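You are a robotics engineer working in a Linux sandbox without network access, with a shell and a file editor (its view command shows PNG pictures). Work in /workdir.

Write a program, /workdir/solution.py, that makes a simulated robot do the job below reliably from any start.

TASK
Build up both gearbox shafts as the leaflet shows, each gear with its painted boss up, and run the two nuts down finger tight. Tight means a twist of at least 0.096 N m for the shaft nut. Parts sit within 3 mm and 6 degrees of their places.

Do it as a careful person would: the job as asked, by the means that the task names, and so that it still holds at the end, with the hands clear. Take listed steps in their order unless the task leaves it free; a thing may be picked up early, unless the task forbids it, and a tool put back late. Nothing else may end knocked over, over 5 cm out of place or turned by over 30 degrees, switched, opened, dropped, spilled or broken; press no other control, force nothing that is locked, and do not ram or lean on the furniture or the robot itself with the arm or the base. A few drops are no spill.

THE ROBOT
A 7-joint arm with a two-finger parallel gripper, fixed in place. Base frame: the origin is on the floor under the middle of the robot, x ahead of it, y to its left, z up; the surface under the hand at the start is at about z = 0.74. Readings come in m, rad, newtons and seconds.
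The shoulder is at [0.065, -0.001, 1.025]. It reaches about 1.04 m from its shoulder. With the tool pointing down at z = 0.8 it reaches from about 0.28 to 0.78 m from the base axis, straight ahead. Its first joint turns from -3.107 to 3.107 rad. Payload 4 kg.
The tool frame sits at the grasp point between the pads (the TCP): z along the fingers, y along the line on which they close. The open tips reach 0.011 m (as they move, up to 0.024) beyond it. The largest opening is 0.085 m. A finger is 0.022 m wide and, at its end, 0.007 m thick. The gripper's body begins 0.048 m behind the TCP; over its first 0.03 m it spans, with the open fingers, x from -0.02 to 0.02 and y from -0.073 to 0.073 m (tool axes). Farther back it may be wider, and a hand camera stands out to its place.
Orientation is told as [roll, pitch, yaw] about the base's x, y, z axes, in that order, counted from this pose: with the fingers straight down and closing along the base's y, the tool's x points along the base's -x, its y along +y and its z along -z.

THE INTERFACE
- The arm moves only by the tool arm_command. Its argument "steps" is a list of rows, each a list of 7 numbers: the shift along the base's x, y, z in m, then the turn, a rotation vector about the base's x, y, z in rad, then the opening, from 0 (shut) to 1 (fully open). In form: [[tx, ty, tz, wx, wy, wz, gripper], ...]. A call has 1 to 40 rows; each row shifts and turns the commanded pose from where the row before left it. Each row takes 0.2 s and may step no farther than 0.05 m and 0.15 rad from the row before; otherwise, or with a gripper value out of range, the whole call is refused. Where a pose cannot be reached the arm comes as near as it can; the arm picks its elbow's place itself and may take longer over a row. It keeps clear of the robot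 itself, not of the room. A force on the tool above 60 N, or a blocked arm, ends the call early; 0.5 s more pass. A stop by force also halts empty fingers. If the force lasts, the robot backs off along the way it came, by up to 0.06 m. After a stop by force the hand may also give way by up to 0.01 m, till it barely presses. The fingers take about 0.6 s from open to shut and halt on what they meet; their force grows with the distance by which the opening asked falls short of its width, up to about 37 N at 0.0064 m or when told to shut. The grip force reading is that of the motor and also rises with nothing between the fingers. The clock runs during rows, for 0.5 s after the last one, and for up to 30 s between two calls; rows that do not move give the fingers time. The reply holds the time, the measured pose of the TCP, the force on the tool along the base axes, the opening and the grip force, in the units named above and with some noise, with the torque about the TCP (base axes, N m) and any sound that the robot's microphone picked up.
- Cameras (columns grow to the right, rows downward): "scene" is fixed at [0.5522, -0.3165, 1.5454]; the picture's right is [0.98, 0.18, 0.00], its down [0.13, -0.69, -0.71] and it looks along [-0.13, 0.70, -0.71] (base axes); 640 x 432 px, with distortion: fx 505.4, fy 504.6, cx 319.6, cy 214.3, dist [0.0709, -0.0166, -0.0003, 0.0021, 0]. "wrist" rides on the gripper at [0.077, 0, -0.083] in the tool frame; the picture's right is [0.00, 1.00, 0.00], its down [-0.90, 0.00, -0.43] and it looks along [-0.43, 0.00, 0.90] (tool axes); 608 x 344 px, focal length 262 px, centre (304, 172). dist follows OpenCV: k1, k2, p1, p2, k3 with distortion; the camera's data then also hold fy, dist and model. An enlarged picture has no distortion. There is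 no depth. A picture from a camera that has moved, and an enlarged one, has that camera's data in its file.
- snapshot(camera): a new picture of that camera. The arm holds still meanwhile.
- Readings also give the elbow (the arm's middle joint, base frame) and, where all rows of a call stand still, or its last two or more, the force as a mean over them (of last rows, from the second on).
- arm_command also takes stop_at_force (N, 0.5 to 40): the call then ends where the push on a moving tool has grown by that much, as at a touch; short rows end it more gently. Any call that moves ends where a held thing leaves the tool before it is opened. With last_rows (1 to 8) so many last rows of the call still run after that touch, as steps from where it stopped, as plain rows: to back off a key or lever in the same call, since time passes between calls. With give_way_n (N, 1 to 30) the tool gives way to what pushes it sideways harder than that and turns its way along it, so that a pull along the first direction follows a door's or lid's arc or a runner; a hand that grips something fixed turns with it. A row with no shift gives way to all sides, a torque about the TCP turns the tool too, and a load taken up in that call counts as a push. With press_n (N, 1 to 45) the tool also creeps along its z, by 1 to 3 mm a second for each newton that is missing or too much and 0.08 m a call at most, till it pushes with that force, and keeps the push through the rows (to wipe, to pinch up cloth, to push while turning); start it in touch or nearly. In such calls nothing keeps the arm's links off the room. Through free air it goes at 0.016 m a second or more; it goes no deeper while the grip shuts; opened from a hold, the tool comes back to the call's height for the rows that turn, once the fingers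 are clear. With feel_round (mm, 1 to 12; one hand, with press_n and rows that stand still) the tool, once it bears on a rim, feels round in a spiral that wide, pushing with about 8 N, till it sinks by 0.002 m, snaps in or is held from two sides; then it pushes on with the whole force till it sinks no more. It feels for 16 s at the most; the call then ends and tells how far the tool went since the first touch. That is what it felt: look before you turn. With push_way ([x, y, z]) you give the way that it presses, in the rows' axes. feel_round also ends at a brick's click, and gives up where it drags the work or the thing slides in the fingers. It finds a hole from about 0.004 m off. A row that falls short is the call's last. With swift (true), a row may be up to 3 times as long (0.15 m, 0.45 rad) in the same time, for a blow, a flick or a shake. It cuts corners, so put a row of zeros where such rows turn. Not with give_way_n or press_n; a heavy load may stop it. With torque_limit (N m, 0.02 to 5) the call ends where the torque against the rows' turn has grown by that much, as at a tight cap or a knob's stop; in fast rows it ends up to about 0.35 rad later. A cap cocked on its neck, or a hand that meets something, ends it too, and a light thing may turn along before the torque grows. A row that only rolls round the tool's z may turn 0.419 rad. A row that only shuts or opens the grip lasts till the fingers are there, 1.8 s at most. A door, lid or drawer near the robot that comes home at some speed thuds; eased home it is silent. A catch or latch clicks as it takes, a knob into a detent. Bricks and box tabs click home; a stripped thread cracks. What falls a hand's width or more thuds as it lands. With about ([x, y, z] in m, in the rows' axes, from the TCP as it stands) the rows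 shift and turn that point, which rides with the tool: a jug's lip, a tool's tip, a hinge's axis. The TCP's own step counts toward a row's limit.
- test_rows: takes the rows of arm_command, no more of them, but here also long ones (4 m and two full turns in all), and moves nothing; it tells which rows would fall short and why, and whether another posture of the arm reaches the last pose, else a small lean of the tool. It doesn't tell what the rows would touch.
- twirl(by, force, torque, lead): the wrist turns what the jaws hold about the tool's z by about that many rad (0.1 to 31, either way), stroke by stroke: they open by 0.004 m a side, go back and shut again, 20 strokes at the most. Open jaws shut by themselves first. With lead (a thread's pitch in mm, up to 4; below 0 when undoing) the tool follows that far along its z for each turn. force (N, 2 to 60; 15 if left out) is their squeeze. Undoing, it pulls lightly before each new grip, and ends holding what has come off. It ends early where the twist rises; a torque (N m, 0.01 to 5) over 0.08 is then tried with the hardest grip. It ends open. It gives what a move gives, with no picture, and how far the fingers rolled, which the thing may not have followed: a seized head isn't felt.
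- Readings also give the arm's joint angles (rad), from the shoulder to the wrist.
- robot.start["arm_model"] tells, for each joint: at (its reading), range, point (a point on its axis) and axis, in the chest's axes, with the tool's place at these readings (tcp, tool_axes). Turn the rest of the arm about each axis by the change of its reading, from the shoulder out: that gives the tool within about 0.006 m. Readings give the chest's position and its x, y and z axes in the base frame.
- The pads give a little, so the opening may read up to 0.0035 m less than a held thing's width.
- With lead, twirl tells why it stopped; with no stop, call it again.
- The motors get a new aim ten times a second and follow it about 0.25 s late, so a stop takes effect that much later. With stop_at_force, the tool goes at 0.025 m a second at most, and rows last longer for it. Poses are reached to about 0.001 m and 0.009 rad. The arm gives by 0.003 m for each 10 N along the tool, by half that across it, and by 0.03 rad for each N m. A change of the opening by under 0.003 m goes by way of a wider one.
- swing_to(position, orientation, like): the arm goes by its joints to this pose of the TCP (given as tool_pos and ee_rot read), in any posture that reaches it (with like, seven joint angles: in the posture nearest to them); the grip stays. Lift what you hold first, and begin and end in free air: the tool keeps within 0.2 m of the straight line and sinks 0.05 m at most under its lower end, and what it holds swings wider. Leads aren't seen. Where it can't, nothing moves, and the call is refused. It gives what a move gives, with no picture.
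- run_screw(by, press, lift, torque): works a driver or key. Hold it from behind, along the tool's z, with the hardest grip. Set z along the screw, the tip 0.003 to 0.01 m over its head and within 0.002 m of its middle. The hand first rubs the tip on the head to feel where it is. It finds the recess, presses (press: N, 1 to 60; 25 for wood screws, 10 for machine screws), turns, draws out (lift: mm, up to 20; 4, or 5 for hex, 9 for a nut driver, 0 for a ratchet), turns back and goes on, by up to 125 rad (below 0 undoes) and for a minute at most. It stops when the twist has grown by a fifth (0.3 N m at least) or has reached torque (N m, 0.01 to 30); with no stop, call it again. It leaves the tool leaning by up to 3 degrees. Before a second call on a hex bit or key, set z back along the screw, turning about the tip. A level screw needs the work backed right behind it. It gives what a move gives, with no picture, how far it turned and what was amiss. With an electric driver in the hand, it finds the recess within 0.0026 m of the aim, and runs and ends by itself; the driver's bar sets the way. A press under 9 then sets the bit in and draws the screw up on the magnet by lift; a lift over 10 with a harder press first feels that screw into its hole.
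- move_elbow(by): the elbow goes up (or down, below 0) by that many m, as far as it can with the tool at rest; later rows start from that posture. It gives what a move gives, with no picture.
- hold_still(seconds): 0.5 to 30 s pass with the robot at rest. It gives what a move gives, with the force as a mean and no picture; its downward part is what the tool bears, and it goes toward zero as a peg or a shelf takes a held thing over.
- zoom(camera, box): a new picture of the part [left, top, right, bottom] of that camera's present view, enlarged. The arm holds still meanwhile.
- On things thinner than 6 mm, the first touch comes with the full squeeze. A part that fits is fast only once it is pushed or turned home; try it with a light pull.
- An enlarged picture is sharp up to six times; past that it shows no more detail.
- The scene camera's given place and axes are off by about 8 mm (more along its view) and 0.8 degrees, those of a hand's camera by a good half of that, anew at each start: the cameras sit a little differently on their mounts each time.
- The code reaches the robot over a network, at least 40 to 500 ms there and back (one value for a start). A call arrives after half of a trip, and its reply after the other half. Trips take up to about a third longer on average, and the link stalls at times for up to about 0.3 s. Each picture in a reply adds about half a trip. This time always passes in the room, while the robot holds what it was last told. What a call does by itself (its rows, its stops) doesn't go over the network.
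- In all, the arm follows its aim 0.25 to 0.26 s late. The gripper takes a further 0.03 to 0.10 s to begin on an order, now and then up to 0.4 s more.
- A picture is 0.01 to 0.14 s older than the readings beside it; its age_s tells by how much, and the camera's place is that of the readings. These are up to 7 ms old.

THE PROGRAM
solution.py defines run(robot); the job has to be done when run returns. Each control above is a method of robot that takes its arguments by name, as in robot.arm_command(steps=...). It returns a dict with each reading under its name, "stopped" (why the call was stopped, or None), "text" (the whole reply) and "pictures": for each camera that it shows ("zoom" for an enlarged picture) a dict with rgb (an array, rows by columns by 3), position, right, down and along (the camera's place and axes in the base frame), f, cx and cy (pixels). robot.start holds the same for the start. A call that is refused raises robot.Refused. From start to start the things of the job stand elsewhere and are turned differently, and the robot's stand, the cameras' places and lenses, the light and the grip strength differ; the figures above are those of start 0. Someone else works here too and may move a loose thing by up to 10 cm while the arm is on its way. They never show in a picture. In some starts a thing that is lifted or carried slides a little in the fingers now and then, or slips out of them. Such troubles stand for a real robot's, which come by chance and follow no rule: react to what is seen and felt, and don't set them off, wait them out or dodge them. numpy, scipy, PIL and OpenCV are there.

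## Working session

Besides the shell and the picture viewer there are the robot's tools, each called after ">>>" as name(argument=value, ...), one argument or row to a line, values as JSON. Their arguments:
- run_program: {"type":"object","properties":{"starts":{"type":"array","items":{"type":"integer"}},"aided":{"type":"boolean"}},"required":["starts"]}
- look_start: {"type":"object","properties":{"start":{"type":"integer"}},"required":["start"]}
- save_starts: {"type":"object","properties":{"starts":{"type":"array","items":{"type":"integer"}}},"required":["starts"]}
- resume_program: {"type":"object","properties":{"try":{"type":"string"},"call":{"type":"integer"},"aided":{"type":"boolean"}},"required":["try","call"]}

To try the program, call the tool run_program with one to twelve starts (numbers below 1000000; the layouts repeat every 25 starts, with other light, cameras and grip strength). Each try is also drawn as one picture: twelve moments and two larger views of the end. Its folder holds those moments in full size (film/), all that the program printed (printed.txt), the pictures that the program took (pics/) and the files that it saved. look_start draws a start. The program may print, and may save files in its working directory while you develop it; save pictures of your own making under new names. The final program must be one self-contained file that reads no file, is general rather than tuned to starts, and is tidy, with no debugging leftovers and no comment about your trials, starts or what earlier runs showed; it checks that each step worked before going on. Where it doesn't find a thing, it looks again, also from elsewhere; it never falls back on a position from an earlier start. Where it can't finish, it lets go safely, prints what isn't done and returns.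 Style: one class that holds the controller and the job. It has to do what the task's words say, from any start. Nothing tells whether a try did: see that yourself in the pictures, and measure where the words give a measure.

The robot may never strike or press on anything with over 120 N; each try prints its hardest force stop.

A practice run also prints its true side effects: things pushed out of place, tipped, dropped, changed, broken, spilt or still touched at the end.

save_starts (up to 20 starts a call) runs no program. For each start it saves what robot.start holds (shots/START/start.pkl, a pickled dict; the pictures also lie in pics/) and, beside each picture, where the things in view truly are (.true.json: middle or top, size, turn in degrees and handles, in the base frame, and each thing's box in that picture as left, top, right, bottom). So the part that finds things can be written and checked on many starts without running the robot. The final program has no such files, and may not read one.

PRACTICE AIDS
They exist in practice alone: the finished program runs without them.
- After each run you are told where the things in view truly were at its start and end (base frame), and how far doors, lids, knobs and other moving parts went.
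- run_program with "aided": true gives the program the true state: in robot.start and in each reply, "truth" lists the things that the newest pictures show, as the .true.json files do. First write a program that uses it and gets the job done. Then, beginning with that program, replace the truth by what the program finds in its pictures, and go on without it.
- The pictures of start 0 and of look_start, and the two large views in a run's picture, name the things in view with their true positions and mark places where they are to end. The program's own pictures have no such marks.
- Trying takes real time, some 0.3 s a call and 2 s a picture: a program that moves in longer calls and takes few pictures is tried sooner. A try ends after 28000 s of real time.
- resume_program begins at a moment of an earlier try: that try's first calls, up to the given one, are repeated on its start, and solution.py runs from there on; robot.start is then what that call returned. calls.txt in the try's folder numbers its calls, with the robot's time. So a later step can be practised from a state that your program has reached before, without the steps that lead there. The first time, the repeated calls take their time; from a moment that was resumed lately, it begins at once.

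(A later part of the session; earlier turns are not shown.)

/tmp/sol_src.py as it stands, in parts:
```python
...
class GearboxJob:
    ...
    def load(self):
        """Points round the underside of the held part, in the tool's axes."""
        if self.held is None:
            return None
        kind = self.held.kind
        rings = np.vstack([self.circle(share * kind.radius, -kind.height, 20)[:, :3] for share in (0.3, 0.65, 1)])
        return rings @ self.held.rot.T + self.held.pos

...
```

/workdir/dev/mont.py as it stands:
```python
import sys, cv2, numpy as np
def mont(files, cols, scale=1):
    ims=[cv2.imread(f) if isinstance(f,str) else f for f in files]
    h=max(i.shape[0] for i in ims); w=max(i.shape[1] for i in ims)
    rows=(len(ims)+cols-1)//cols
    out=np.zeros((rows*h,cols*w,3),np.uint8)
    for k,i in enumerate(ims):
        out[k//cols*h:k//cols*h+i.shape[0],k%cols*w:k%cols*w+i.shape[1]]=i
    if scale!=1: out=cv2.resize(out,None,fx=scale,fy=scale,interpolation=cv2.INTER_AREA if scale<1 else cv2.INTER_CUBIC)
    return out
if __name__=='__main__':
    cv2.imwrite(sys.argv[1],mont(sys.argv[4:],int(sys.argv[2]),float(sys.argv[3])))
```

```bash
cd /workdir; cat src/30_camera.py src/40_plate.py src/45_leaflet.py
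```

```text
    # ------------------------------------------------------------------ pictures

    def camera_at(self, pos, rot, mount=None):
        mount = mount or self.mount
        return pos + rot @ mount.pos, rot @ mount.rot

    def look(self, point=None, radius=None):
        """A picture of the hand's camera, enlarged round a point if one is given."""
        tool = (self.pos, self.rot)
        eye, axes = self.camera_at(*tool)
        if point is None:
            picture = self.robot.snapshot(camera="wrist")["pictures"]["wrist"]
        else:
            (width, height), (f, cx, cy) = self.frame_size, self.lens
            x, y, depth = axes.T @ (point - eye)
            rows = int(np.clip(2 * f * radius / depth, height / 6 + 1, height))
            columns = round(rows * width / height)
            left = int(np.clip(cx + f * x / depth - columns / 2, 0, width - columns))
            top = int(np.clip(cy + f * y / depth - rows / 2, 0, height - rows))
            box = [left, top, left + columns, top + rows]
            picture = self.robot.zoom(camera="wrist", box=box)["pictures"]["zoom"]
        return self.view_of(picture, eye, axes, tool, self.reading["finger_gap"])

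    @staticmethod
    def view_of(picture, eye, axes, tool=None, gap=None):
        return Record(rgb=picture["rgb"], smooth=cv2.GaussianBlur(picture["rgb"].astype(np.float32), (0, 0), 0.8),
                      f=picture["f"], centre=np.array([picture["cx"], picture["cy"]]) - 0.5,
                      eye=eye, axes=axes, tool=tool, gap=gap)

    @staticmethod
    def project(view, points):
        local = (points - view.eye) @ view.axes
        return view.centre + view.f * local[..., :2] / np.maximum(local[..., 2:], 1e-3)

    @staticmethod
    def sample(image, pixels):
        flat = np.ascontiguousarray(pixels, np.float32).reshape(-1, pixels.shape[-2], 2)
        values = cv2.remap(image, flat, None, cv2.INTER_LINEAR, borderMode=cv2.BORDER_REPLICATE)
        return values.reshape(pixels.shape[:-1] + image.shape[2:])

    @staticmethod
    def inside(view, pixels, border=2):
        return np.all((pixels > border) & (pixels < np.array(view.rgb.shape[1::-1]) - 1 - border), axis=-1)

    @staticmethod
    def level_grid(middle, half, cell, z):
        """Points of a level square at height z; columns run along x and rows along y."""
        steps = np.arange(-round(half / cell), round(half / cell) + 1) * cell
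        x, y = np.meshgrid(middle[0] + steps, middle[1] + steps)
        return np.dstack([x, y, np.full_like(x, z)])

    def normals(self, view, outline):
        pixels = self.project(view, outline[:, :3])
        along = self.unit(self.project(view, outline[:, :3] + 1e-4 * outline[:, 3:]) - pixels)
        return pixels, along, along[:, ::-1] * [1, -1]

    def edges(self, view, outline, window):
        """The edge next to each point of an outline, within window metres: pixel, normal, found."""
        pixels, along, normal = self.normals(view, outline)
        reach = max(2.0, window * view.f / np.median((outline[:, :3] - view.eye) @ view.axes[:, 2]))
        steps = np.arange(-reach - 1, reach + 1.01, 0.5)
        line = pixels[:, None] + steps[:, None] * normal[:, None]
        profile = sum(self.sample(view.smooth, line + side * along[:, None]) for side in (-1.5, 0, 1.5)) / 3
        slope, steps = np.linalg.norm(profile[:, 2:] - profile[:, :-2], axis=2), steps[2:-2]
        before, here, after = slope[:, :-2], slope[:, 1:-1], slope[:, 2:]
        merit = np.sqrt(here) * (here >= after) * (here > before) * np.exp(-(steps / reach) ** 2)
        best = (np.arange(len(outline)), merit.argmax(axis=1))
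        curve = np.minimum(before[best] - 2 * here[best] + after[best], -1e-6)
        offset = steps[best[1]] + 0.25 * (before[best] - after[best]) / curve
        found = (merit[best] > 0) & (here[best] > 2.5) & self.inside(view, pixels, reach + 2)
        return pixels + offset[:, None] * normal, normal, found

    @staticmethod
    def edge_field(image, blur, floor=3.0):
        """Direction of the edges at twice their angle, of length near one wherever an edge is clear."""
        image = cv2.GaussianBlur(image, (0, 0), 0.7)
        dx, dy = cv2.Sobel(image, cv2.CV_32F, 1, 0) / 8, cv2.Sobel(image, cv2.CV_32F, 0, 1) / 8
        parts = np.dstack([(dx * dx - dy * dy).sum(2), (2 * dx * dy).sum(2), (dx * dx + dy * dy).sum(2)])
        return cv2.GaussianBlur(parts[..., :2] / (parts[..., 2:] + floor ** 2), (0, 0), blur)

    def agreement(self, view, field, outline, shifts):
        """How well an outline lies along the picture's edges, for each shift of it in space."""
        normal = self.normals(view, outline)[2]
        doubled = np.column_stack([normal[:, 0] ** 2 - normal[:, 1] ** 2, 2 * normal[:, 0] * normal[:, 1]])
        pixels = self.project(view, outline[None, :, :3] + shifts[:, None])
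        return ((self.sample(field, pixels) * doubled).sum(2) * self.inside(view, pixels)).mean(1)

    # ------------------------------------------------------------------ the plate and the camera's mount

    def on_plate(self, x, y, z):
        return self.plate.pos + self.plate.rot @ [x, y, z]

    def on_shaft(self, shaft, z):
        return self.on_plate(SHAFT_X[shaft], 0, z)

    def spot_plate(self, view, middle, half, cell):
        """The blue rectangle of the plate's size in a picture: its score, middle and direction."""
        grid = self.level_grid(middle, half, cell, self.table + PLATE_TOP)
        pixels = self.project(view, grid)
        red, green, blue = np.moveaxis(self.sample(view.smooth, pixels), 2, 0) + 5
        seen = self.inside(view, pixels)
        blueness = ((blue > 1.35 * red) & (green > 1.1 * red) & seen).astype(np.float32)
        bare = ((red > 1.12 * blue) & seen).astype(np.float32)
        kernel = self.level_grid((0, 0), 0.16, cell, 0)
        best = (0.0, None, None)
        for angles in (np.arange(0, 180, 4.0), np.arange(-3, 3.1, 0.5)):
            for yaw in np.radians(angles) + (best[2] or 0.0):
                out = (np.abs(kernel @ self.turn(UP * yaw))[..., :2] - PLATE_HALF).max(2)
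                body, rim = (out < 0).astype(np.float32), ((out > 0) & (out < 0.02)).astype(np.float32)
                score = (cv2.filter2D(blueness, -1, body / body.sum() - rim / rim.sum())
                         + cv2.filter2D(bare, -1, rim / rim.sum() - body / body.sum())) / 2
                peak = np.unravel_index(score.argmax(), score.shape)
                if score[peak] > best[0]:
                    best = (score[peak], grid[peak] - UP * PLATE_TOP, yaw)
        return best

    def find_plate(self):
        """Looks down on the table in one direction after another until the plate shows."""
        self.move(self.pos + UP * max(0.0, self.table + 0.41 - self.pos[2]))
        for bearing in (0.5, 0.0, 1.0, -0.5, 1.5, -1.0, -1.5):
            direction = np.array([np.cos(bearing), np.sin(bearing), 0])
            pos = self.arm.points[0] * [1, 1, 0] + 0.5 * direction + UP * (self.table + 0.41)
            self.swing(pos, self.hand(pos, 0.0, 0.3))
            view = self.look()
            score, middle, yaw = self.spot_plate(view, pos, 0.45, 0.004)
            if score > 0.5:
                if np.cross(middle - self.arm.points[0], [np.cos(yaw), np.sin(yaw), 0])[2] > 0:
                    yaw += np.pi
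                self.plate = Record(pos=middle, rot=self.turn(UP * yaw))
                return
        raise Setback("the plate with the shafts was not found")

    def plate_outline(self):
        corners = np.array([[x * PLATE_HALF[0], y * PLATE_HALF[1], PLATE_TOP]
                            for x, y in ((-1, -1), (1, -1), (1, 1), (-1, 1))])
        collars = [self.circle(0.0154, COLLAR_TOP, 32, x) for x in SHAFT_X.values()]
        washers = [self.circle(0.0088, PLATE_TOP + 0.002, 16, x, y) for x in (-0.115, 0.115) for y in (-0.028, 0.028)]
        return corners, np.vstack([self.polygon(corners, 0.006), *collars, *washers])

    def past_shafts(self, view, points):
        """Which points the camera sees without a shaft or its boss in the way."""
        clear = np.ones(points.shape[:-1], bool)
        sight = view.eye - points
        for shaft in SHAFT_X:
            offset = (self.on_shaft(shaft, 0) - points)[..., :2]
            nearest = (offset * sight[..., :2]).sum(-1) / np.maximum((sight[..., :2] ** 2).sum(-1), 1e-9)
            for radius, top in ((0.024, COLLAR_TOP - 0.005), (0.012, SHAFT_TOP[shaft])):
                last = (self.table + top - points[..., 2]) / sight[..., 2]
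                share = np.clip(nearest, 0, np.maximum(last, 0))
                clear &= (last < 0.01) | (np.linalg.norm(offset - share[..., None] * sight[..., :2], axis=-1) > radius)
        return clear

    def adjust(self, sightings):
        """Fits the camera's mount and the plate's pose to (view, plate points, pixels, normals, sigma)."""
        start_mount, start_plate = self.mount, self.plate

        def unpack(x):
            return (Record(pos=start_mount.pos + x[:3], rot=self.turn(x[3:6]) @ start_mount.rot),
                    Record(pos=start_plate.pos + x[6:9], rot=self.turn(UP * x[9]) @ start_plate.rot))

        def misses(x):
            mount, plate = unpack(x)
            rows = [x[:3] / 0.005, x[3:6] / 0.01, np.full(100, (plate.pos[2] - TABLE_GUESS) / 0.0005)]
            for view, points, pixels, normal, sigma in sightings:
                view.eye, view.axes = self.camera_at(*view.tool, mount)
                rows.append(((self.project(view, points @ plate.rot.T + plate.pos) - pixels) * normal).sum(1) / sigma)
            return np.concatenate(rows)

        fit = least_squares(misses, np.zeros(10), loss="soft_l1", x_scale=1e-3)
        miss = np.median(np.abs(misses(fit.x)[106:]))
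        self.mount, self.plate = unpack(fit.x)
        self.table = self.plate.pos[2]
        return miss

    def aim_camera(self, point, rot, distance, off_axis=0.42):
        """The tool's place from which the camera sees a point that far off, above the fingertips."""
        return point - rot @ (self.mount.pos + distance * np.array([-np.sin(off_axis), 0, np.cos(off_axis)]))

    def spot_tip(self, view, shaft):
        """Where the flat end of a shaft shows in a picture, at its known height; None if it does not."""
        tip = self.on_shaft(shaft, SHAFT_TOP[shaft])
        rim = self.circle(TIP_RADIUS, 0, 40)
        shifts = self.level_grid((0, 0), 0.0024, 0.00012, 0).reshape(-1, 3)
        scale = view.f / np.linalg.norm(tip - view.eye)
        score = self.agreement(view, self.edge_field(view.smooth, 0.00008 * scale, 1.5),
                               self.placed(rim, tip, np.eye(3)), shifts)
        if score.max() < 0.3:
            return None
        tip = tip + shifts[score.argmax()]
        for window in (0.0004, 0.0002):
            outline = self.placed(rim, tip, np.eye(3))
            pixels, normal, found = self.edges(view, outline, window)
            fit = least_squares(lambda x: ((self.project(view, outline[:, :3] + [*x, 0]) - pixels) * normal).sum(1)
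                                * found, np.zeros(2), loss="cauchy", x_scale=1e-4)
            tip = tip + [*fit.x, 0]
        return tip

    def calibrate(self):
        """Looks at the plate from all round, and so learns where it is and how the camera sits."""
        corners, outline = self.plate_outline()
        wide, rough, tips = [], [], []
        for x, spin, lean in ((0.05, 0.0, 0.45), (0, 1.3, 0.1), (-0.06, 2.6, 0.0),
                              (0.06, -2.6, 0.4), (0, -1.3, 0.1), (-0.05, 0.0, 0.0)):
            middle = self.on_plate(0, 0, 0.02)
            rot = self.hand(middle, spin, lean)
            self.move(self.aim_camera(self.on_plate(x, 0, 0.02), rot, 0.36, 0.3), rot)
            view = self.look(middle, 0.14)
            score, at, yaw = self.spot_plate(view, middle, 0.2, 0.0025)
            if score > 0.4:
                yaw = self.wrap(yaw - self.turn_vector(self.plate.rot)[2], np.pi)
                pixels = self.project(view, corners @ (self.turn(UP * yaw) @ self.plate.rot).T + at)
                rough += [(view, corners, pixels, np.array(normal), 0.5) for normal in ((1, 0), (0, 1))]
                wide.append(view)
        if len(wide) < 4:
            raise Setback("the plate could not be seen from enough sides")

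        def refine(window):
            sightings = list(tips)
            for view in wide:
                world = self.placed(outline, self.plate.pos, self.plate.rot)
                pixels, normal, found = self.edges(view, world, window)
                found &= self.past_shafts(view, world[:, :3])
                sightings.append((view, outline[found, :3], pixels[found], normal[found], 0.8))
            return self.adjust(sightings)

        self.adjust(rough)
        for window in (0.004, 0.0025, 0.0015):
            refine(window)
        for spin in (0.0, 2.1, -2.1):
            for shaft in SHAFT_X:
                tip = self.on_shaft(shaft, SHAFT_TOP[shaft])
                rot = self.hand(tip, spin)
                self.move(self.aim_camera(tip, rot, 0.14, 0.25), rot)
                view = self.look(tip, 0.015)
                seen = self.spot_tip(view, shaft)
                if seen is not None:
                    point = np.tile([SHAFT_X[shaft], 0, SHAFT_TOP[shaft]], (30, 1))
                    tips.append((view, point, self.project(view, seen), np.tile(np.eye(2), (15, 1)), 2.5))
        if len(tips) < 4:
            raise Setback("the shafts' ends are not where the plate has them")
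        for window in (0.0015, 0.001):
            miss = refine(window)
        if miss > 1.5:
            raise Setback("the pictures of the plate do not agree")

    # ------------------------------------------------------------------ the leaflet

    def leaflet_points(self, shares):
        """Points of the card in its own frame, from shares of its width and height."""
        slope = np.array([0, np.sin(LEAFLET_LEAN), np.cos(LEAFLET_LEAN)])
        return np.array([[(x - 0.5) * LEAFLET_SIZE[0], 0, LEAFLET_FOOT] + y * LEAFLET_SIZE[1] * slope
                         for x, y in shares])

    def spot_leaflet(self, view, middle):
        """The pose of the card's lower edge that best explains a picture, and how well it does."""
        outline = self.polygon(self.leaflet_points(((0, 0), (1, 0), (1, 1), (0, 1))), 0.03)
        best = (0.0, np.array([*middle[:2], self.table]), self.turn_vector(self.plate.rot)[2])
        for half, cell, span, step, blur in ((0.35, 0.007, 0.6, 0.05, 1.7), (0.03, 0.0015, 0.1, 0.008, 0.5)):
            field, shifts = self.edge_field(view.smooth, blur), self.level_grid((0, 0), half, cell, 0).reshape(-1, 3)
            (_, pos, start), best = best, (0.0, *best[1:])
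            for yaw in start + np.arange(-span, span, step):
                score = self.agreement(view, field, self.placed(outline, pos, self.turn(UP * yaw)), shifts)
                if score.max() > best[0]:
                    best = (score.max(), pos + shifts[score.argmax()], yaw)
        return best

    def find_leaflet(self):
        """The card is in the hand's way behind the plate, and its paper tells what white looks like."""
        for x in (-0.1, 0.2, -0.3):
            middle = self.on_plate(x, 0.3, 0.1)
            rot = self.hand(middle, 0.0, 1.0)
            self.move(self.aim_camera(middle, rot, 0.6, 0.3), rot)
            if self.take_leaflet(self.look(), middle):
                return
        raise Setback("the leaflet was not found")

    def take_leaflet(self, view, middle):
        score, pos, yaw = self.spot_leaflet(view, middle)
        if score > 0.75:
            self.leaflet = Record(pos=pos, rot=self.turn(UP * yaw))
            blank = self.leaflet_points([(x, y) for x in np.linspace(0.72, 0.95, 8) for y in (0.91, 0.94)])
            paper = self.sample(view.smooth, self.project(view, blank @ self.leaflet.rot.T + pos))
            self.white = np.median(paper / paper.mean(axis=1, keepdims=True), axis=0)
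        return score > 0.75
```

```bash
cd /workdir; cat src/50_parts.py src/60_room.py
```

```text
    # ------------------------------------------------------------------ seeing the parts
    # A part's pose is the middle of its top and its axes; the z axis points out of that top.

    def ring_colours(self, view, pos, rot, radii, count=180):
        """The picture's colours on circles round a part's axis: radius by angle by colour."""
        ring = self.circle(1.0, 0.0, count)[:, :3] @ rot.T
        return self.sample(view.smooth, self.project(view, pos + np.asarray(radii)[:, None, None] * ring))

    def hue_of(self, colours):
        """Hue in degrees, saturation and brightness of the median of some colours."""
        colour = np.median(colours.reshape(-1, 3), axis=0) / self.white / 255
        hue, saturation, value = cv2.cvtColor(colour[None, None].astype(np.float32), cv2.COLOR_RGB2HSV)[0, 0]
        return self.wrap(hue - 140, 360) + 140, saturation, value

    def rim_peaks(self, view, rims, middle, half):
        """Points level with middle round which the picture has edges on the given circles."""
        cell = max(0.0005, np.linalg.norm(middle - view.eye) / view.f)
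        grid = self.level_grid(middle, half, cell, middle[2])
        pixels = self.project(view, grid)
        field = self.edge_field(self.sample(view.smooth, pixels), 0.5) * self.inside(view, pixels)[..., None]
        x, y, _ = np.moveaxis(self.level_grid((0, 0), max(rims) + 0.003, cell, 0), 2, 0)
        bands = [np.exp(-((np.hypot(x, y) - rim) / max(0.0006, 0.7 * cell)) ** 2) for rim in rims]
        pattern = sum(band / band.sum() for band in bands) / len(rims) * np.exp(2j * np.arctan2(y, x))
        score = cv2.filter2D(field[..., 0], -1, pattern.real) + cv2.filter2D(field[..., 1], -1, pattern.imag)
        width = 2 * round(0.01 / cell) + 1
        peaks = np.argwhere((score > 0.55) & (score == cv2.dilate(score, np.ones((width, width), np.uint8))))
        return [(score[row, column], grid[row, column]) for row, column in peaks]

    def outline_of(self, kind):
        if kind.name != "nut":
            return np.vstack([self.circle(rim, 0, 60) for rim in kind.rims])
        corners = self.circle(kind.radius, 0, 6)[:, :3] @ self.turn(UP * np.pi / 6)
        return np.vstack([self.circle(kind.rims[0], 0, 36), self.polygon(corners, 0.001)])

    def fit_part(self, view, kind, pos, rot, windows, play):
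        """Fits a part's pose to the edges near it; play is how far its height and its tilt may give."""
        outline, scale = self.outline_of(kind), np.linalg.norm(pos - view.eye) / view.f
        spread, x = np.array([0.02, 0.02, play[0], play[1], play[1], 0.5]), np.zeros(6)

        def pose(x):
            return pos + rot @ x[:3], rot @ self.turn([x[3], x[4], 0]) @ self.turn(UP * x[5] * (kind.name == "nut"))

        def misses(x):
            return ((self.project(view, self.placed(outline, *pose(x))[:, :3]) - pixels) * normal).sum(1) * scale

        for window in windows:
            pixels, normal, found = self.edges(view, self.placed(outline, *pose(x)), window)
            sigma = max(window / 3, 0.4 * scale)
            x = least_squares(lambda x: np.r_[misses(x) * found / sigma, np.repeat(x / spread, 10)], x,
                              loss="cauchy", x_scale=spread).x
        return *pose(x), np.mean(found & (np.abs(misses(x)) < max(0.0004, scale)))

    def turned_to_match(self, view, kind, pos, rot):
        """A part's axes turned so that x points at a groove of its bore, or at a flat of a nut."""
        if kind.splined:
            shade = self.ring_colours(view, pos, rot, (0.0093, 0.0097, 0.0101))
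            land = np.median(self.ring_colours(view, pos, rot, (0.0114,))[0], axis=0)
            unlike = np.linalg.norm(shade - land, axis=2).mean(0)
            angle = np.angle(unlike @ np.exp(12j * np.pi * np.arange(len(unlike)) / len(unlike))) / 6
        elif kind.name == "nut":
            field = self.edge_field(view.smooth, 0.0002 * view.f / np.linalg.norm(pos - view.eye))
            angle = max(np.radians(np.arange(-30, 30, 2)), key=lambda a: self.agreement(
                view, field, self.placed(self.outline_of(kind), pos, rot @ self.turn(UP * a)), np.zeros((1, 3)))[0])
        else:
            angle = 0.0
        return rot @ self.turn(UP * angle)

    def looks_like(self, view, kind, pos, rot):
        """Whether the colour and the teeth of what shows at a pose are those of this kind of part."""
        hue, saturation, value = self.hue_of(self.ring_colours(view, pos, rot, np.linspace(*kind.face, 3)))
        around = self.hue_of(self.ring_colours(view, pos, rot, kind.radius + np.array([0.008, 0.012])))[2]
        if kind.hue is None:
            return saturation < 0.2 and value < 0.9 * around
        gear = kind if kind.teeth else KINDS["yellow gear"]
        shade = self.ring_colours(view, pos - rot[:, 2] * (gear.height - gear.shoulder), rot,
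                                  (gear.radius - 0.0022,), 256)[0].mean(1)
        toothed = np.linalg.norm(np.fft.rfft(shade)[gear.teeth - 3:gear.teeth + 4]) / 256 > 0.04 * shade.mean()
        return kind.hue[0] < hue < kind.hue[1] and saturation > 0.1 and (toothed == bool(kind.teeth)
                                                                         or kind.name == "nut")

    def spot_parts(self, view, middle, half, kinds=None):
        """The parts that lie the right way up on the table in a picture."""
        found = []
        for kind in kinds or KINDS.values():
            level = np.array([*middle[:2], self.table + kind.height])
            for score, pos in self.rim_peaks(view, kind.rims, level, half):
                rim = self.circle(max(kind.radius, 0.028), 0, 12)[:, :3] + pos
                if self.inside(view, self.project(view, rim)).all() and self.on_table(view, pos) \
                        and self.looks_like(view, kind, pos, np.eye(3)):
                    pos, rot, fit = self.fit_part(view, kind, pos, self.turned_to_match(view, kind, pos, np.eye(3)),
                                                  (0.001, 0.0006), (1e-5, 1e-4))
                    found.append(Record(kind=kind, pos=pos, rot=rot, score=score, fit=fit))
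        parts = []
        for part in sorted(found, key=lambda part: -part.score - 20 * part.kind.radius):
            if part.score > (0.55 if part.kind.teeth else 0.72) \
                    and all(np.linalg.norm(part.pos - other.pos) > other.kind.radius + 0.008 for other in parts):
                parts.append(part)
        return parts

    def on_table(self, view, pos):
        """Whether the camera's line to a point passes the leaflet and ends beside the plate."""
        sight = pos + np.linspace(0, 1, 40)[:, None] * (view.eye - pos)
        beside = (np.abs((pos - self.plate.pos) @ self.plate.rot)[:2] > PLATE_HALF).any()
        return beside and self.to_leaflet(sight).min() > 0

    def to_leaflet(self, points):
        """Distances to the wedge that the card and its foot take up."""
        x, y, z = np.moveaxis((points - self.leaflet.pos) @ self.leaflet.rot, -1, 0)
        top = self.leaflet_points([(1, 1)])[0]
        front = (z - LEAFLET_FOOT) * np.sin(LEAFLET_LEAN) - y * np.cos(LEAFLET_LEAN)
        return np.max([np.abs(x) - top[0], y - top[1] - 0.03, z - top[2], front, -y - 0.003], axis=0)

    # ------------------------------------------------------------------ keeping clear

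    @staticmethod
    def fingertip(gap):
        """How far the pads reach beyond the TCP; they swing on links as they close."""
        return np.sqrt(0.0572 ** 2 - (gap / 2 - 0.0049) ** 2) - 0.0325

    def hand_shape(self, gap):
        """Points on the skin of the hand, in the tool's axes."""
        gap = round(gap, 3)
        if gap not in self.shapes:
            pad, tip, points = gap / 2, self.fingertip(gap), []
            for low, high, spacing in (((-0.011, pad, tip - 0.02), (0.011, pad + 0.0075, tip), 0.004),
                                       ((-0.014, pad, tip - 0.038), (0.014, pad + 0.018, tip - 0.018), 0.007),
                                       ((-0.02, pad + 0.002, -0.048), (0.02, pad + 0.031, tip - 0.036), 0.008),
                                       ((-0.02, 0, -0.078), (0.02, 0.073, -0.048), 0.007),
                                       ((0.06, 0, -0.115), (0.10, 0.018, -0.07), 0.01),
                                       ((-0.065, 0, -0.125), (-0.035, 0.018, -0.08), 0.01),
                                       ((0.03, 0, -0.165), (0.078, 0.048, -0.13), 0.016)):
                box = np.stack(np.meshgrid(*[np.linspace(a, b, round((b - a) / spacing) + 1)
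                                             for a, b in zip(low, high)]), axis=-1).reshape(-1, 3)
                box = box[(np.isclose(box, low) | np.isclose(box, high)).any(1)]
                points += [box, box * [1, -1, 1]]
            points += [self.circle(0.04 if z > -0.11 else 0.048, z, 24)[:, :3] for z in np.arange(-0.078, -0.33, -0.015)]
            points += [self.circle(0.03, -0.078, 24)[:, :3]]
            self.shapes[gap] = np.vstack(points)
        return self.shapes[gap]

    def posts(self, without=None):
        """What stands on the table, as upright cylinders: x, y, radius, top."""
        rows = [(*self.on_plate(x, y, 0)[:2], 0.009, self.table + 0.022)
                for x in (-0.115, 0.115) for y in (-0.028, 0.028)]
        for shaft, top in SHAFT_TOP.items():
            rows += [(*self.on_shaft(shaft, 0)[:2], radius, self.table + height)
                     for radius, height in ((0.023, COLLAR_TOP), (0.010, top - 0.030), (0.0075, top))]
        for part in self.loose + sum(self.stacks.values(), []):
            kind = part.kind
            if part is not without:
                rows.append((*part.pos[:2], kind.grip if kind.teeth else kind.radius, part.pos[2]))
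                rows.append((*part.pos[:2], kind.radius, part.pos[2] - kind.height + kind.shoulder))
        return np.array(rows)

    def clearance(self, pos, rot, gap, posts, load=None):
        """The least distance of the hand, and of points that it carries, to what stands on the table."""
        points = self.hand_shape(gap) if load is None else np.vstack([self.hand_shape(gap), load])
        points = points @ rot.T + pos
        least = min(self.to_leaflet(points).min() - 0.012, 0.05)
        points = points[points[:, 2] < posts[:, 3].max() + 0.05]
        if len(points):
            posts = posts[np.linalg.norm(posts[:, :2] - pos[:2], axis=1) < 0.3]
            beside = np.linalg.norm(points[:, None, :2] - posts[:, :2], axis=2) - posts[:, 2]
            plate = np.abs((points - self.plate.pos) @ self.plate.rot) - [*PLATE_HALF, PLATE_TOP]
            least = min(least, np.maximum(beside, points[:, 2:] - posts[:, 3]).min(initial=1), plate.max(1).min())
        return least

    def load(self):
        """Points round the underside of the held part, in the tool's axes."""
        if self.held is None:
            return None
        kind = self.held.kind
        rings = np.vstack([self.circle(share * kind.radius, -kind.height, 20)[:, :3] for share in (0.3, 0.65, 1)])
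        return rings @ self.held.rot.T + self.held.pos

    def raised(self, pos, rot, level):
        """A pose lifted to a level, and drawn in or pushed out as far as the arm needs for that."""
        outward = self.turn(UP * self.bearing_of(pos))[:, 0]
        places = (pos + UP * max(0.0, level - pos[2]) + outward * shift
                  for shift in sorted(np.arange(-0.2, 0.1, 0.01), key=abs))
        return next((place for place in places if self.in_reach(place, rot)), pos), rot

    def travel(self, pos, rot):
        """Goes to a pose by the lowest way that keeps the hand and its load clear of everything."""
        posts, load, start, end = self.posts(), self.load(), (self.pos, self.rot), (pos, rot)
        gap = self.reading["finger_gap"]
        wanted = min(0.015, *(self.clearance(*pose, gap, posts, load) - 0.001 for pose in (start, end)))
        for level in self.table + np.arange(0.0, 0.42, 0.04):
            stops = [start] + [self.raised(*pose, level) for pose in (start, end) if pose[0][2] < level - 0.005] + [end]
            way = (pose for a, b in zip(stops, stops[1:]) for pose in self.between(a, b, np.linspace(0, 1, 3 + int(
                np.linalg.norm(b[0] - a[0]) / 0.015 + abs(self.spin_of(*b) - self.spin_of(*a)) / 0.15))))
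            if all(self.clearance(*pose, gap, posts, load) > wanted for pose in way):
                break
        else:
            raise Setback("there is no free way for the hand")
        for stop in stops[1:]:
            stopped = self.move(*stop)
            if stopped:
                raise Setback(f"a move ended early: {stopped}")

    def go_and_look(self, point, distance, radius, spin=0.0, lean=0.0):
        """Takes a picture of a point from a place that is in reach and clear, near the given spin and lean."""
        posts = self.posts()
        for more in np.arange(0, 0.2, 0.03):
            for tilt in lean + np.arange(0, 1.0, 0.05):
                rot = self.hand(point, spin, tilt)
                pos = self.aim_camera(point, rot, distance + more, 0.3)
                if self.in_reach(pos, rot) and self.clearance(pos, rot, self.gap, posts, self.load()) > 0.015:
                    self.travel(pos, rot)
                    return self.look(point, radius)
        raise Setback("there is no place to look from")
```

```bash
cd /workdir; cat src/70_pick.py src/80_fit.py; cat dev/dbg.py dev/mk.sh
```

```text
    # ------------------------------------------------------------------ fetching a part

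    def still_loose(self, kind):
        built = sum(part.kind is kind for stack in self.stacks.values() for part in stack)
        return sum(name == kind.name for name, _ in STEPS) - built

    def note_parts(self, view, middle, half):
        """Brings the list of loose parts up to date with a picture; returns those that it shows."""
        seen = self.spot_parts(view, middle, half, [kind for kind in KINDS.values() if self.still_loose(kind)])
        older = [old for old in self.loose
                 if all(np.linalg.norm(old.pos - new.pos) > 0.8 * new.kind.radius for new in seen)]
        for kind in KINDS.values():
            fresh = [part for part in seen if part.kind is kind]
            same = [part for part in older if part.kind is kind]
            if fresh and same and len(fresh) + len(same) > self.still_loose(kind):
                moved = min(same, key=lambda old: min(np.linalg.norm(old.pos - new.pos) for new in fresh))
                older = [part for part in older if part is not moved]
        self.loose = older + seen
        return seen

    def survey(self, wanted, spin=0.0):
        """Looks over the table, patch by patch, until all the wanted kinds of part have shown."""
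        for x, y in ((-0.33, 0.1), (-0.33, -0.11), (0, -0.14), (0, 0.12), (0.33, 0.14), (0.33, -0.1)):
            if all(sum(part.kind is kind for part in self.loose) >= self.still_loose(kind) for kind in wanted):
                return
            middle = self.on_plate(x, y, 0.01)
            self.note_parts(self.go_and_look(middle, 0.40, 0.16, spin), middle, 0.33)

    def grip_pose(self, part, yaw, lean):
        """The tool's pose with the pads round a part, leaning about the line on which they close."""
        kind = part.kind
        rot = self.turn(UP * yaw) @ self.turn([0, lean, 0]) @ FINGERS_DOWN
        low_side = -np.sign(rot[2, 0])
        across = 0.007 * min(1.0, abs(lean) / 0.35)
        height = max(kind.shoulder, kind.height - 0.012) + 0.002 + (0.011 - across) * abs(np.sin(lean))
        return part.pos + UP * (height - kind.height) - rot @ [low_side * across, 0, self.fingertip(2 * kind.grip)], rot

    def plan_grip(self, part):
        """The most upright grip on a part that is in reach and has room: yaw, lean and the opening before it."""
        posts, width, best = self.posts(without=part), 2 * part.kind.grip, (-np.inf, None)
        yaws = np.arange(24) * np.pi / 12
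        if part.kind.name == "nut":
            yaws = self.turn_vector(part.rot)[2] + np.pi / 2 + np.arange(6) * np.pi / 3
        for lean in sorted(np.arange(-8, 9) * 0.1, key=abs):
            if best[0] > 0.01 - 0.02 * abs(lean):
                break
            for yaw in yaws:
                pos, rot = self.grip_pose(part, yaw, lean)
                if self.in_reach(pos, rot) and self.in_reach(pos + UP * 0.05, rot):
                    for gap in (width + 0.014, width + 0.008):
                        room = self.clearance(pos, rot, gap, posts)
                        merit = min(room, 0.01) - 0.02 * abs(lean) - 0.0005 * abs(self.spin_of(pos, rot)) \
                            - 0.3 * (width + 0.014 - gap)
                        if room > 0.002 and merit > best[0]:
                            best = (merit, (yaw, lean, gap))
        if best[1] is None:
            raise Setback(f"the {part.kind.name} cannot be reached")
        return best[1]

    def locate(self, kind, near):
        """Looks down on a part of this kind, the one nearest to a point, wherever it lies by now."""
        for spin in (0.0, 0.0, 1.5, -1.5):
            if not any(part.kind is kind for part in self.loose):
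                self.survey([kind], spin)
            for part in sorted((part for part in self.loose if part.kind is kind),
                               key=lambda part: np.linalg.norm(part.pos - near)):
                seen = self.note_parts(self.go_and_look(part.pos, 0.31, 0.13, spin), part.pos, 0.2)
                seen = [new for new in seen if new.kind is kind]
                if seen:
                    return min(seen, key=lambda new: np.linalg.norm(new.pos - part.pos))
                self.loose = [other for other in self.loose if other is not part]
        raise Setback(f"the {kind.name} was not found")

    def pick(self, part):
        kind = part.kind
        yaw, lean, gap = self.plan_grip(part)
        self.gap = gap
        pos, rot = self.grip_pose(part, yaw, lean)
        self.travel(pos + UP * 0.05, rot)
        seen = self.spot_parts(self.look(part.pos, kind.radius + 0.022), part.pos, kind.radius + 0.012, [kind])
        if not seen or np.linalg.norm(seen[0].pos - part.pos) > 0.004:
            raise Setback(f"the {kind.name} is no longer where it was")
        part.pos, part.rot = seen[0].pos, seen[0].rot
        if kind.name == "nut":
            yaw += self.wrap(self.turn_vector(part.rot)[2] + np.pi / 2 - yaw, np.pi / 3)
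        pos, rot = self.grip_pose(part, yaw, lean)
        self.settle(pos + UP * 0.022, rot)
        if self.move(pos, rot, stop_at_force=4):
            self.move(pos + UP * 0.05, rot)
            raise Setback(f"the fingers met something beside the {kind.name}")
        self.set_gap(2 * kind.grip - 0.010)
        self.loose = [other for other in self.loose if other is not part]
        self.held = Record(kind=kind, pos=self.rot.T @ (part.pos - self.pos) * [1, 0, 1], rot=self.rot.T @ part.rot)
        print('pick', kind.name, np.round([yaw, lean, gap], 3), (self.pos - pos).round(4), self.reading['finger_gap'], self.reading['finger_force'], self.reading.get('mean force'), self.held.pos.round(4))
        self.move(pos + UP * 0.05, rot)

    def measure_held(self):
        held = self.held
        pos, rot = self.pos + self.rot @ held.pos, self.rot @ held.rot
        view = self.look(pos, held.kind.grip + 0.008)
        for play in ((0.02, 0.3), (0.0003, 0.005)):
            p, r, fit = self.fit_part(view, held.kind, pos, rot, (0.0015, 0.001, 0.0006), play)
            r = self.turned_to_match(view, held.kind, p, r)
            print('  held', play, (1000 * rot.T @ (p - pos)).round(2), np.degrees(self.turn_vector(rot.T @ r)).round(1), round(fit, 2))
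        held.pos, held.rot = self.rot.T @ (p - self.pos), self.rot.T @ r

    # ------------------------------------------------------------------ putting a part on its shaft

    def seat_of(self, shaft):
        return COLLAR_TOP + sum(part.kind.height for part in self.stacks[shaft])

    def holding_at(self, point, yaw):
        """The tool's pose that holds the part upright with the middle of its underside at a point."""
        rot = self.turn(UP * yaw) @ self.held.rot.T
        return point + UP * self.held.kind.height - rot @ self.held.pos, rot

    def plan_fit(self, shaft):
        """The turn in which the hand takes the part farthest down a shaft, and the height that it gets to."""
        kind, posts, seat, options = self.held.kind, self.posts(), self.seat_of(shaft), []
        for yaw in self.turn_vector(self.plate.rot)[2] + np.arange(0, 2 * np.pi, np.pi / (3 if kind.splined else 6)):
            if self.in_reach(*self.holding_at(self.on_shaft(shaft, SHAFT_TOP[shaft] + 0.02), yaw)):
                for height in np.arange(seat, SHAFT_TOP[shaft], 0.002):
                    pos, rot = self.holding_at(self.on_shaft(shaft, height), yaw)
                    if self.in_reach(pos, rot) and self.clearance(pos, rot, 2 * kind.grip + 0.006, posts) > 0.0015:
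                        options.append((height + 0.001 * abs(self.spin_of(pos, rot)), yaw, height))
                        break
        if not options:
            raise Setback(f"the hand cannot bring the {kind.name} to its shaft")
        return min(options)[1:]

    def slide_on(self, shaft):
        kind, top = self.held.kind, SHAFT_TOP[shaft]
        yaw, lowest = self.plan_fit(shaft)
        self.travel(*self.holding_at(self.on_shaft(shaft, top + 0.02), yaw))
        self.measure_held()
        self.settle(*self.holding_at(self.on_shaft(shaft, top + 0.003), yaw))
        self.command([np.zeros(6)] * 4)
        f0 = np.array(self.reading['mean force'])
        print('  lowest', round(lowest, 4), 'seat', round(self.seat_of(shaft), 4), f0)
        for height in (top - 0.012, top - 0.024, top - 0.036, top - 0.05, lowest):
            height = max(height, lowest)
            goal = self.holding_at(self.on_shaft(shaft, height), yaw)
            stopped = self.move(*goal, stop_at_force=6)
            self.command([np.zeros(6)] * 3)
            print('   down', round(height, 4), bool(stopped), (1000 * (self.pos - goal[0])).round(1), np.degrees(self.turn_vector(self.rot @ goal[1].T)).round(1), (self.reading['mean force'] - f0).round(1), self.reading['wrist_torque'])
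            if stopped or height == lowest:
                break
        self.look(self.pos + self.rot @ self.held.pos, 0.04)
        self.set_gap(2 * kind.grip + 0.010)
        print('   released', self.reading['text'].splitlines()[-1])
        self.held = None
        self.stacks[shaft].append(Record(kind=kind, pos=self.on_shaft(shaft, self.seat_of(shaft) + kind.height)))
        self.move(self.pos + UP * (self.table + top + 0.045 - self.pos[2]))
        self.look(self.stacks[shaft][-1].pos, 0.04)

import pickle,copy,types,glob
np.set_printoptions(suppress=True,linewidth=200)
class Tap:
    def __init__(self,robot,n=0):
        self._r=robot; self.start=robot.start; self.Refused=robot.Refused; self.n=n; self.f=open('trace.txt','w'); self.states={}; self.job=None
    def __getattr__(self,name):
        def call(**k):
            if self.job: self.states[self.n]=self.job.state()
            self.n+=1
            r=getattr(self._r,name)(**k)
            a={x:y for x,y in k.items() if x not in('steps','like')}
            if 'steps' in k: s=np.array(k['steps']); a['rows']=len(s); a['sum']=(s[:,:6].sum(0)*[1000,1000,1000,1,1,1]).round(2).tolist(); a['g']=round(s[-1,6]*.085,4)
            skip=('tool_pos','ee_rot','joint','elbow','chest','clock','wrist_','finger_','mean force','truth','truly')
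            ex=' / '.join(l[:260] for l in r.get('text','').splitlines() if not l.startswith(skip))
            self.f.write(f"{self.n} t={r.get('clock')} [{self.job.tag if self.job else ''}] {name} {a} -> {r.get('tool_pos')} {r.get('ee_rot')} F{r.get('mean force',r.get('wrist_force'))} T{r.get('wrist_torque')} g{r.get('finger_gap')} {r.get('finger_force')} {ex if name not in('zoom','snapshot') else 'pic %d'%len(self.job.log)}\n"); self.f.flush()
            if 'truth' in r: self.truth=r['truth']
            return r
        return call
class Dev(GearboxJob):
    tag=''
    def __init__(self,robot,run=None,call=0):
        tap=Tap(robot,call); self.log=[]
        if run:
            S=pickle.load(open(f'/workdir/runs/{run}/state.pkl','rb')); tap.start=S['start']
        super().__init__(tap); tap.job=self
        if run:
            st=S['states'][call]
            for k,v in st.items(): setattr(self,k,v)
            for p in self.loose+sum(self.stacks.values(),[])+([self.held] if self.held else []): p.kind=KINDS[p.kind.name]
            if 'tool_pos' in robot.start: self.reading=robot.start
    def state(self):
        d={k:v for k,v in vars(self).items() if k not in('robot','log','shapes','reading','arm')}
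        d['reading']={k:v for k,v in self.reading.items() if k not in('pictures','truth','text','arm_model')}
        return copy.deepcopy(d)
    def look(self,point=None,radius=None):
        v=super().look(point,radius)
        self.log.append(dict(tag=self.tag,pic=dict(rgb=v.rgb,f=v.f,cx=v.centre[0]+.5,cy=v.centre[1]+.5),tool=v.tool,gap=v.gap,point=point,truth=getattr(self.robot,'__dict__').get('truth'),held=copy.deepcopy(self.held),call=self.robot.n))
        return v
    def save(self):
        st={k:v for k,v in self.robot.start.items()}
        self.robot.states[self.robot.n]=self.state()
        pickle.dump(dict(start=st,mount=vars(self.mount),plate=vars(self.plate) if self.plate else None,extra=dict(leaflet=self.leaflet,white=self.white),states=self.robot.states),open('state.pkl','wb'))
        pickle.dump(self.log,open('log.pkl','wb'))
#!/bin/bash
cd /workdir
if [ -n "$1" ]; then cat src/[0-8]*.py dev/dbg.py dev/$1.py > solution.py; else cat src/*.py > solution.py; fi
python3 -m py_compile solution.py
```

```bash
cd /workdir; cat dev/e9.py dev/e10.py dev/off.py dev/showlog.py; cat runs/012_start3/printed.txt | cut -c1-400
```

```text
def slide(j,shaft,probe):
    kind, top = j.held.kind, SHAFT_TOP[shaft]
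    yaw, lowest = j.plan_fit(shaft)
    j.travel(*j.holding_at(j.on_shaft(shaft, top + 0.02), yaw))
    j.measure_held()
    j.settle(*j.holding_at(j.on_shaft(shaft, top + 0.003), yaw))
    f0=j.force()
    if kind.name=='nut': return
    err=lambda:((j.pos+j.rot@j.held.pos-j.on_shaft(shaft,kind.height))*1000)
    d=top+0.003-lowest; n=int(d/0.004)+1
    st=j.command([np.r_[0,0,-d/n,0,0,0]]*n,stop_at_force=15,**({} if probe else dict(give_way_n=2)))
    print('   down',bool(st),lowest,err().round(1),(j.force()-f0).round(1),j.reading['wrist_torque'],np.degrees(j.turn_vector(j.rot@j.held.rot)).round(1))
    if probe:
        for ax in (0,1):
            out=[]
            for s in [1]*3+[-1]*6+[1]*3:
                j.command([np.eye(6)[ax]*0.0006*s]); f=j.force()-f0; out.append((err()[ax],f[ax]))
            print('    probe',ax); print(np.array(sorted(out)).T.round(1))
        j.measure_held()
    j.set_gap(2 * kind.grip + 0.010)
    j.held = None
    j.stacks[shaft].append(Record(kind=kind, pos=j.on_shaft(shaft, j.seat_of(shaft) + kind.height)))
    j.move(j.pos + UP * (j.table + top + 0.045 - j.pos[2]))
    j.look(j.stacks[shaft][-1].pos, 0.04)
def run(robot):
    j=Dev(robot)
    try:
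        j.tag='find'; j.find_plate()
        j.tag='cal'; j.calibrate()
        j.tag='leaf'; j.find_leaflet()
        j.tag='scan'; j.survey(KINDS.values())
        for i,(name,shaft) in enumerate(STEPS[:12]):
            j.tag=name
            for k in range(4):
                try:
                    j.pick(j.locate(KINDS[name],j.on_shaft(shaft,0)))
                    if j.reading['stopped']: raise Setback(j.reading['stopped'])
                    slide(j,shaft,i in (0,2,7,9)); break
                except Setback as e:
                    print('SETBACK',e); j.held=None
    finally:
        j.save()
def run(robot):
    j=Dev(robot,'011_start3',509)
    try:
        shaft='INPUT'; top=SHAFT_TOP[shaft]; K=j.held.kind
        def rep(s):
            f=j.force()
            print(s,((j.pos+j.rot@j.held.pos-j.on_shaft(shaft,K.height))*1000).round(1),'spin',round(j.spin_of(j.pos,j.rot),2),f,j.reading['wrist_torque'],j.reading['finger_gap'])
        def tw(**k):
            j.take(j.robot.twirl(**k)); print('   ',[l for l in j.reading['text'].splitlines()[11:]],{a:b for a,b in j.reading.items() if a not in('text','truth','pictures','joint angles','elbow','chest axes','chest position')})
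        yaw=j.turn_vector(j.rot@j.held.rot)[2]+2.2-j.spin_of(j.pos,j.rot)
        j.settle(*j.holding_at(j.on_shaft(shaft,top+0.003),yaw)); rep('above')
        st=j.command([np.r_[0,0,-0.001,0,0,0]]*8,stop_at_force=4); print(st); rep('touch')
        for i in range(6):
            st=j.command([np.r_[0,0,0,0,0,-0.15]]*5,press_n=5,torque_limit=0.15); rep(f'turn {st}')
        st=j.command([np.r_[0,0,0.0005,0,0,0]]*6,stop_at_force=5); print(st); rep('pull')
        j.command([np.r_[0,0,-0.0005,0,0,0]]); rep('back')
        j.look(j.on_shaft(shaft,top),0.025)
        for i in range(3):
            tw(by=25,lead=1.75,torque=0.2); j.gap=j.reading['finger_gap']; rep('twirl')
            j.look(j.on_shaft(shaft,top),0.025)
            print([t for t in j.robot.truth if 'nut' in t['name']])
    finally:
        j.save()
import sys,pickle,glob,types,cv2,numpy as np
src=''.join(open(f).read() for f in sorted(glob.glob('/workdir/src/[0-8]*.py')))
exec(compile(src,'/tmp/sol_src.py','exec')); open('/tmp/sol_src.py','w').write(src)
sys.path.insert(0,'/workdir/dev')
from mont import mont
def load(run):
    run=sorted(glob.glob(f'/workdir/runs/{run}*'),key=len)[0]
    S=pickle.load(open(run+'/state.pkl','rb')); L=pickle.load(open(run+'/log.pkl','rb'))
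    j=GearboxJob(types.SimpleNamespace(start=S['start']))
    j.mount=Record(**S['mount'])
    if S['plate']: j.plate=Record(**S['plate']); j.table=j.plate.pos[2]
    for k,v in S.get('extra',{}).items(): setattr(j,k,v)
    V=[]
    for l in L:
        v=j.view_of(l['pic'],*j.camera_at(*l['tool']),l['tool'],l['gap']); v.tag=l['tag']; v.point=l['point']; v.truth=l['truth']; v.held=l.get('held'); v.call=l.get('call'); V.append(v)
    return j,V,S
def draw(j,v,pts,im=None,col=(0,0,255),r=1):
    if im is None: im=v.rgb[...,::-1].copy()
    for u in j.project(v,pts[:,:3]):
        if abs(u).max()<5000: cv2.circle(im,(int(u[0]*16),int(u[1]*16)),int(r*16),col,-1,cv2.LINE_AA,4)
    return im
import sys,pickle,cv2,numpy as np
sys.path.insert(0,'/workdir/dev')
from mont import mont
L=pickle.load(open(sys.argv[1]+'/log.pkl','rb'))
idx=eval(sys.argv[2]); cols=int(sys.argv[3]); sc=float(sys.argv[4]) if len(sys.argv)>4 else 1
ims=[]
for i in idx:
    im=cv2.cvtColor(L[i]['pic']['rgb'],cv2.COLOR_RGB2BGR)
    cv2.putText(im,f"{i} {L[i]['tag']} f={L[i]['pic']['f']:.0f}",(4,14),0,0.5,(0,255,255),1)
    ims.append(im)
cv2.imwrite('/workdir/dev/m.png',mont(ims,cols,sc))
above [  0.7   0.8 153.3] spin 2.2 [-0.07 -0.09 -0.51] [-0.02, 0.02, -0.05] 0.024
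None
touch [  0.4  -0.2 145.6] spin 2.2 [ 1.07 -2.26 -0.82] [-0.08, -0.01, 0.01] 0.024
turn None [ -0.   -0.9 142.7] spin 1.45 [-1.97 -3.29  4.5 ] [-0.06, 0.02, 0.02] 0.024
turn None [ -0.4  -0.5 142.6] spin 0.7 [-4.35 -3.14  3.47] [0.01, 0.02, 0.04] 0.024
turn None [ -0.8   0.  142.2] spin -0.05 [-3.82 -2.35  3.72] [0.01, -0.09, 0.02] 0.024
turn None [ -0.5   0.7 142.1] spin -0.8 [-3.18 -0.67  3.6 ] [0.01, 0.06, 0.02] 0.024
turn None [  0.1   1.  142. ] spin -1.55 [-2.06 -0.56  4.55] [0.04, -0.11, -0.03] 0.024
turn None [  0.7   1.  141.8] spin -2.31 [-0.82 -1.31  4.54] [-0.03, 0.03, 0.04] 0.024
None
pull [  0.7   0.9 141.8] spin -2.3 [-1.88  1.87  0.53] [0.06, -0.01, -0.01] 0.024
back [  0.7   1.  141.8] spin -2.3 [-0.26  0.56 -0.26] [0.02, 0.0, 0.0] 0.024
    ['chest axes: [[1.0, 0.0, 0.0], [0.0, 1.0, 0.0], [0.0, 0.0, 1.0]]', 'fingers rolled: 16.755', 'strokes: 6'] {'stopped': None, 'clock': 800.5, 'tool_pos': [0.6149, 0.0247, 0.9053], 'ee_rot': [0.011, -0.007, -0.161], 'wrist_force': [-0.5, 0.0, 0.2], 'mean force': [-0.07, 0.02, -0.11], 'wrist_torque': [0.0, -0.01, 0.0], 'finger_gap': 0.0362, 'finger_force': 0.0, 'fingers rolled': 16.755, 'strokes
twirl [  0.2  -0.2 138.8] spin 2.94 [-0.03  0.02 -0.03] [-0.03, -0.03, 0.02] 0.0362
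[{'name': 'shaft nut', 'centre': [0.381, 0.153, 0.747], 'size': [0.024, 0.028, 0.014], 'yaw': -12.0, 'tilt': 0, 'foot_top_z': [0.74, 0.754]}, {'name': 'shaft nut', 'centre': [0.615, 0.025, 0.885], 'size': [0.024, 0.028, 0.014], 'yaw': 81.0, 'tilt': 0, 'foot_top_z': [0.878, 0.892]}]
    ['chest axes: [[1.0, 0.0, 0.0], [0.0, 1.0, 0.0], [0.0, 0.0, 1.0]]', 'fingers rolled: 15.708', 'strokes: 6'] {'stopped': None, 'clock': 872.4, 'tool_pos': [0.6146, 0.0253, 0.9012], 'ee_rot': [-0.014, -0.009, -0.161], 'wrist_force': [0.0, 0.1, 0.5], 'mean force': [-0.23, 0.06, -0.35], 'wrist_torque': [0.0, 0.01, -0.03], 'finger_gap': 0.0374, 'finger_force': 0.2, 'fingers rolled': 15.708, 'stroke
twirl [ -0.1   0.1 134.7] spin 2.93 [ 0.04 -0.15  0.01] [-0.02, -0.01, -0.02] 0.0374
[{'name': 'shaft nut', 'centre': [0.381, 0.153, 0.747], 'size': [0.024, 0.028, 0.014], 'yaw': -12.0, 'tilt': 0, 'foot_top_z': [0.74, 0.754]}, {'name': 'shaft nut', 'centre': [0.615, 0.025, 0.881], 'size': [0.024, 0.028, 0.014], 'yaw': -99.0, 'tilt': 0, 'foot_top_z': [0.874, 0.888]}]
    ['chest axes: [[1.0, 0.0, 0.0], [0.0, 1.0, 0.0], [0.0, 0.0, 1.0]]', 'fingers rolled: 0.716', 'strokes: 2', 'stopped: the twist at the wrist rose to the torque asked for'] {'stopped': 'the twist at the wrist rose to the torque asked for', 'clock': 896.0, 'tool_pos': [0.6149, 0.025, 0.901], 'ee_rot': [0.004, 0.011, 3.126], 'wrist_force': [0.5, 0.6, -0.3], 'mean force': [-0.1, 0.13, 0.15], 'wrist
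twirl [  0.2  -0.  134.5] spin -0.06 [ 0.11 -0.02 -0.04] [-0.01, -0.01, -0.01] 0.0374
[{'name': 'shaft nut', 'centre': [0.381, 0.153, 0.747], 'size': [0.024, 0.028, 0.014], 'yaw': -12.0, 'tilt': 0, 'foot_top_z': [0.74, 0.754]}, {'name': 'shaft nut', 'centre': [0.615, 0.025, 0.881], 'size': [0.024, 0.028, 0.014], 'yaw': -150.0, 'tilt': 0, 'foot_top_z': [0.874, 0.888]}]
```

```bash
cd /workdir; ls runs/012_start3 runs/012_start3/*/ | head -50; python3 - <<'E'
import pickle
L=pickle.load(open('runs/012_start3/log.pkl','rb'))
for t in L[-1]['truth']: print(t)
E
python3 dev/showlog.py runs/012_start3 "[0,1,2,3]" 2 1
```

```text
runs/012_start3:
calls.txt
film
film.png
log.pkl
pics
printed.txt
solution.py
state.pkl
trace.txt

runs/012_start3/film/:
00_0s.png
01_37s.png
02_84s.png
03_114s.png
04_158s.png
05_198s.png
06_273s.png
07_340s.png
08_465s.png
09_574s.png
10_800s.png
11_897s.png

runs/012_start3/pics/:
579_zoom.json
579_zoom.png
583_zoom.json
583_zoom.png
587_zoom.json
587_zoom.png
590_zoom.json
590_zoom.png
{'name': 'red marked gear', 'centre': [0.615, 0.025, 0.788], 'size': [0.041, 0.041, 0.024], 'yaw': 30.0, 'tilt': 0, 'foot_top_z': [0.776, 0.8]}
{'name': 'black spacer sleeve', 'centre': [0.615, -0.107, 0.808], 'size': [0.028, 0.028, 0.016], 'yaw': -60.0, 'tilt': 0, 'foot_top_z': [0.8, 0.816]}
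{'name': 'yellow marked gear', 'centre': [0.615, 0.025, 0.827], 'size': [0.049, 0.049, 0.022], 'yaw': -125.0, 'tilt': 0, 'foot_top_z': [0.816, 0.838]}
{'name': 'blue marked gear', 'centre': [0.615, 0.025, 0.849], 'size': [0.059, 0.059, 0.022], 'yaw': 151.0, 'tilt': 0, 'foot_top_z': [0.838, 0.86]}
{'name': 'sealed bearing', 'centre': [0.615, -0.108, 0.878], 'size': [0.042, 0.042, 0.013], 'yaw': 150.0, 'tilt': 0, 'foot_top_z': [0.872, 0.885]}
{'name': 'orange marked gear', 'centre': [0.615, -0.107, 0.788], 'size': [0.073, 0.073, 0.024], 'yaw': -87.0, 'tilt': 0, 'foot_top_z': [0.776, 0.8]}
{'name': 'black spacer sleeve', 'centre': [0.615, 0.025, 0.808], 'size': [0.028, 0.028, 0.016], 'yaw': -1.0, 'tilt': 0, 'foot_top_z': [0.8, 0.816]}
{'name': 'green marked gear', 'centre': [0.615, -0.107, 0.828], 'size': [0.065, 0.065, 0.024], 'yaw': 91.0, 'tilt': 0, 'foot_top_z': [0.816, 0.84]}
{'name': 'bronze thrust ring', 'centre': [0.615, -0.107, 0.845], 'size': [0.04, 0.04, 0.01], 'yaw': 160.0, 'tilt': 0, 'foot_top_z': [0.84, 0.85]}
{'name': 'purple marked gear', 'centre': [0.615, -0.107, 0.861], 'size': [0.055, 0.055, 0.022], 'yaw': -148.0, 'tilt': 0, 'foot_top_z': [0.85, 0.872]}
{'name': 'sealed bearing', 'centre': [0.615, 0.025, 0.866], 'size': [0.042, 0.042, 0.013], 'yaw': -125.0, 'tilt': 0, 'foot_top_z': [0.86, 0.873]}
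{'name': 'shaft nut', 'centre': [0.381, 0.153, 0.747], 'size': [0.024, 0.028, 0.014], 'yaw': -12.0, 'tilt': 0, 'foot_top_z': [0.74, 0.754]}
{'name': 'shaft nut', 'centre': [0.615, 0.025, 0.881], 'size': [0.024, 0.028, 0.014], 'yaw': -150.0, 'tilt': 0, 'foot_top_z': [0.874, 0.888]}
{'name': 'leaflet', 'centre': [0.889, 0.128, 0.873], 'size': [0.42, 0.193, 0.265], 'yaw': -86.0, 'tilt': 0, 'foot_top_z': [0.74, 1.005]}
```

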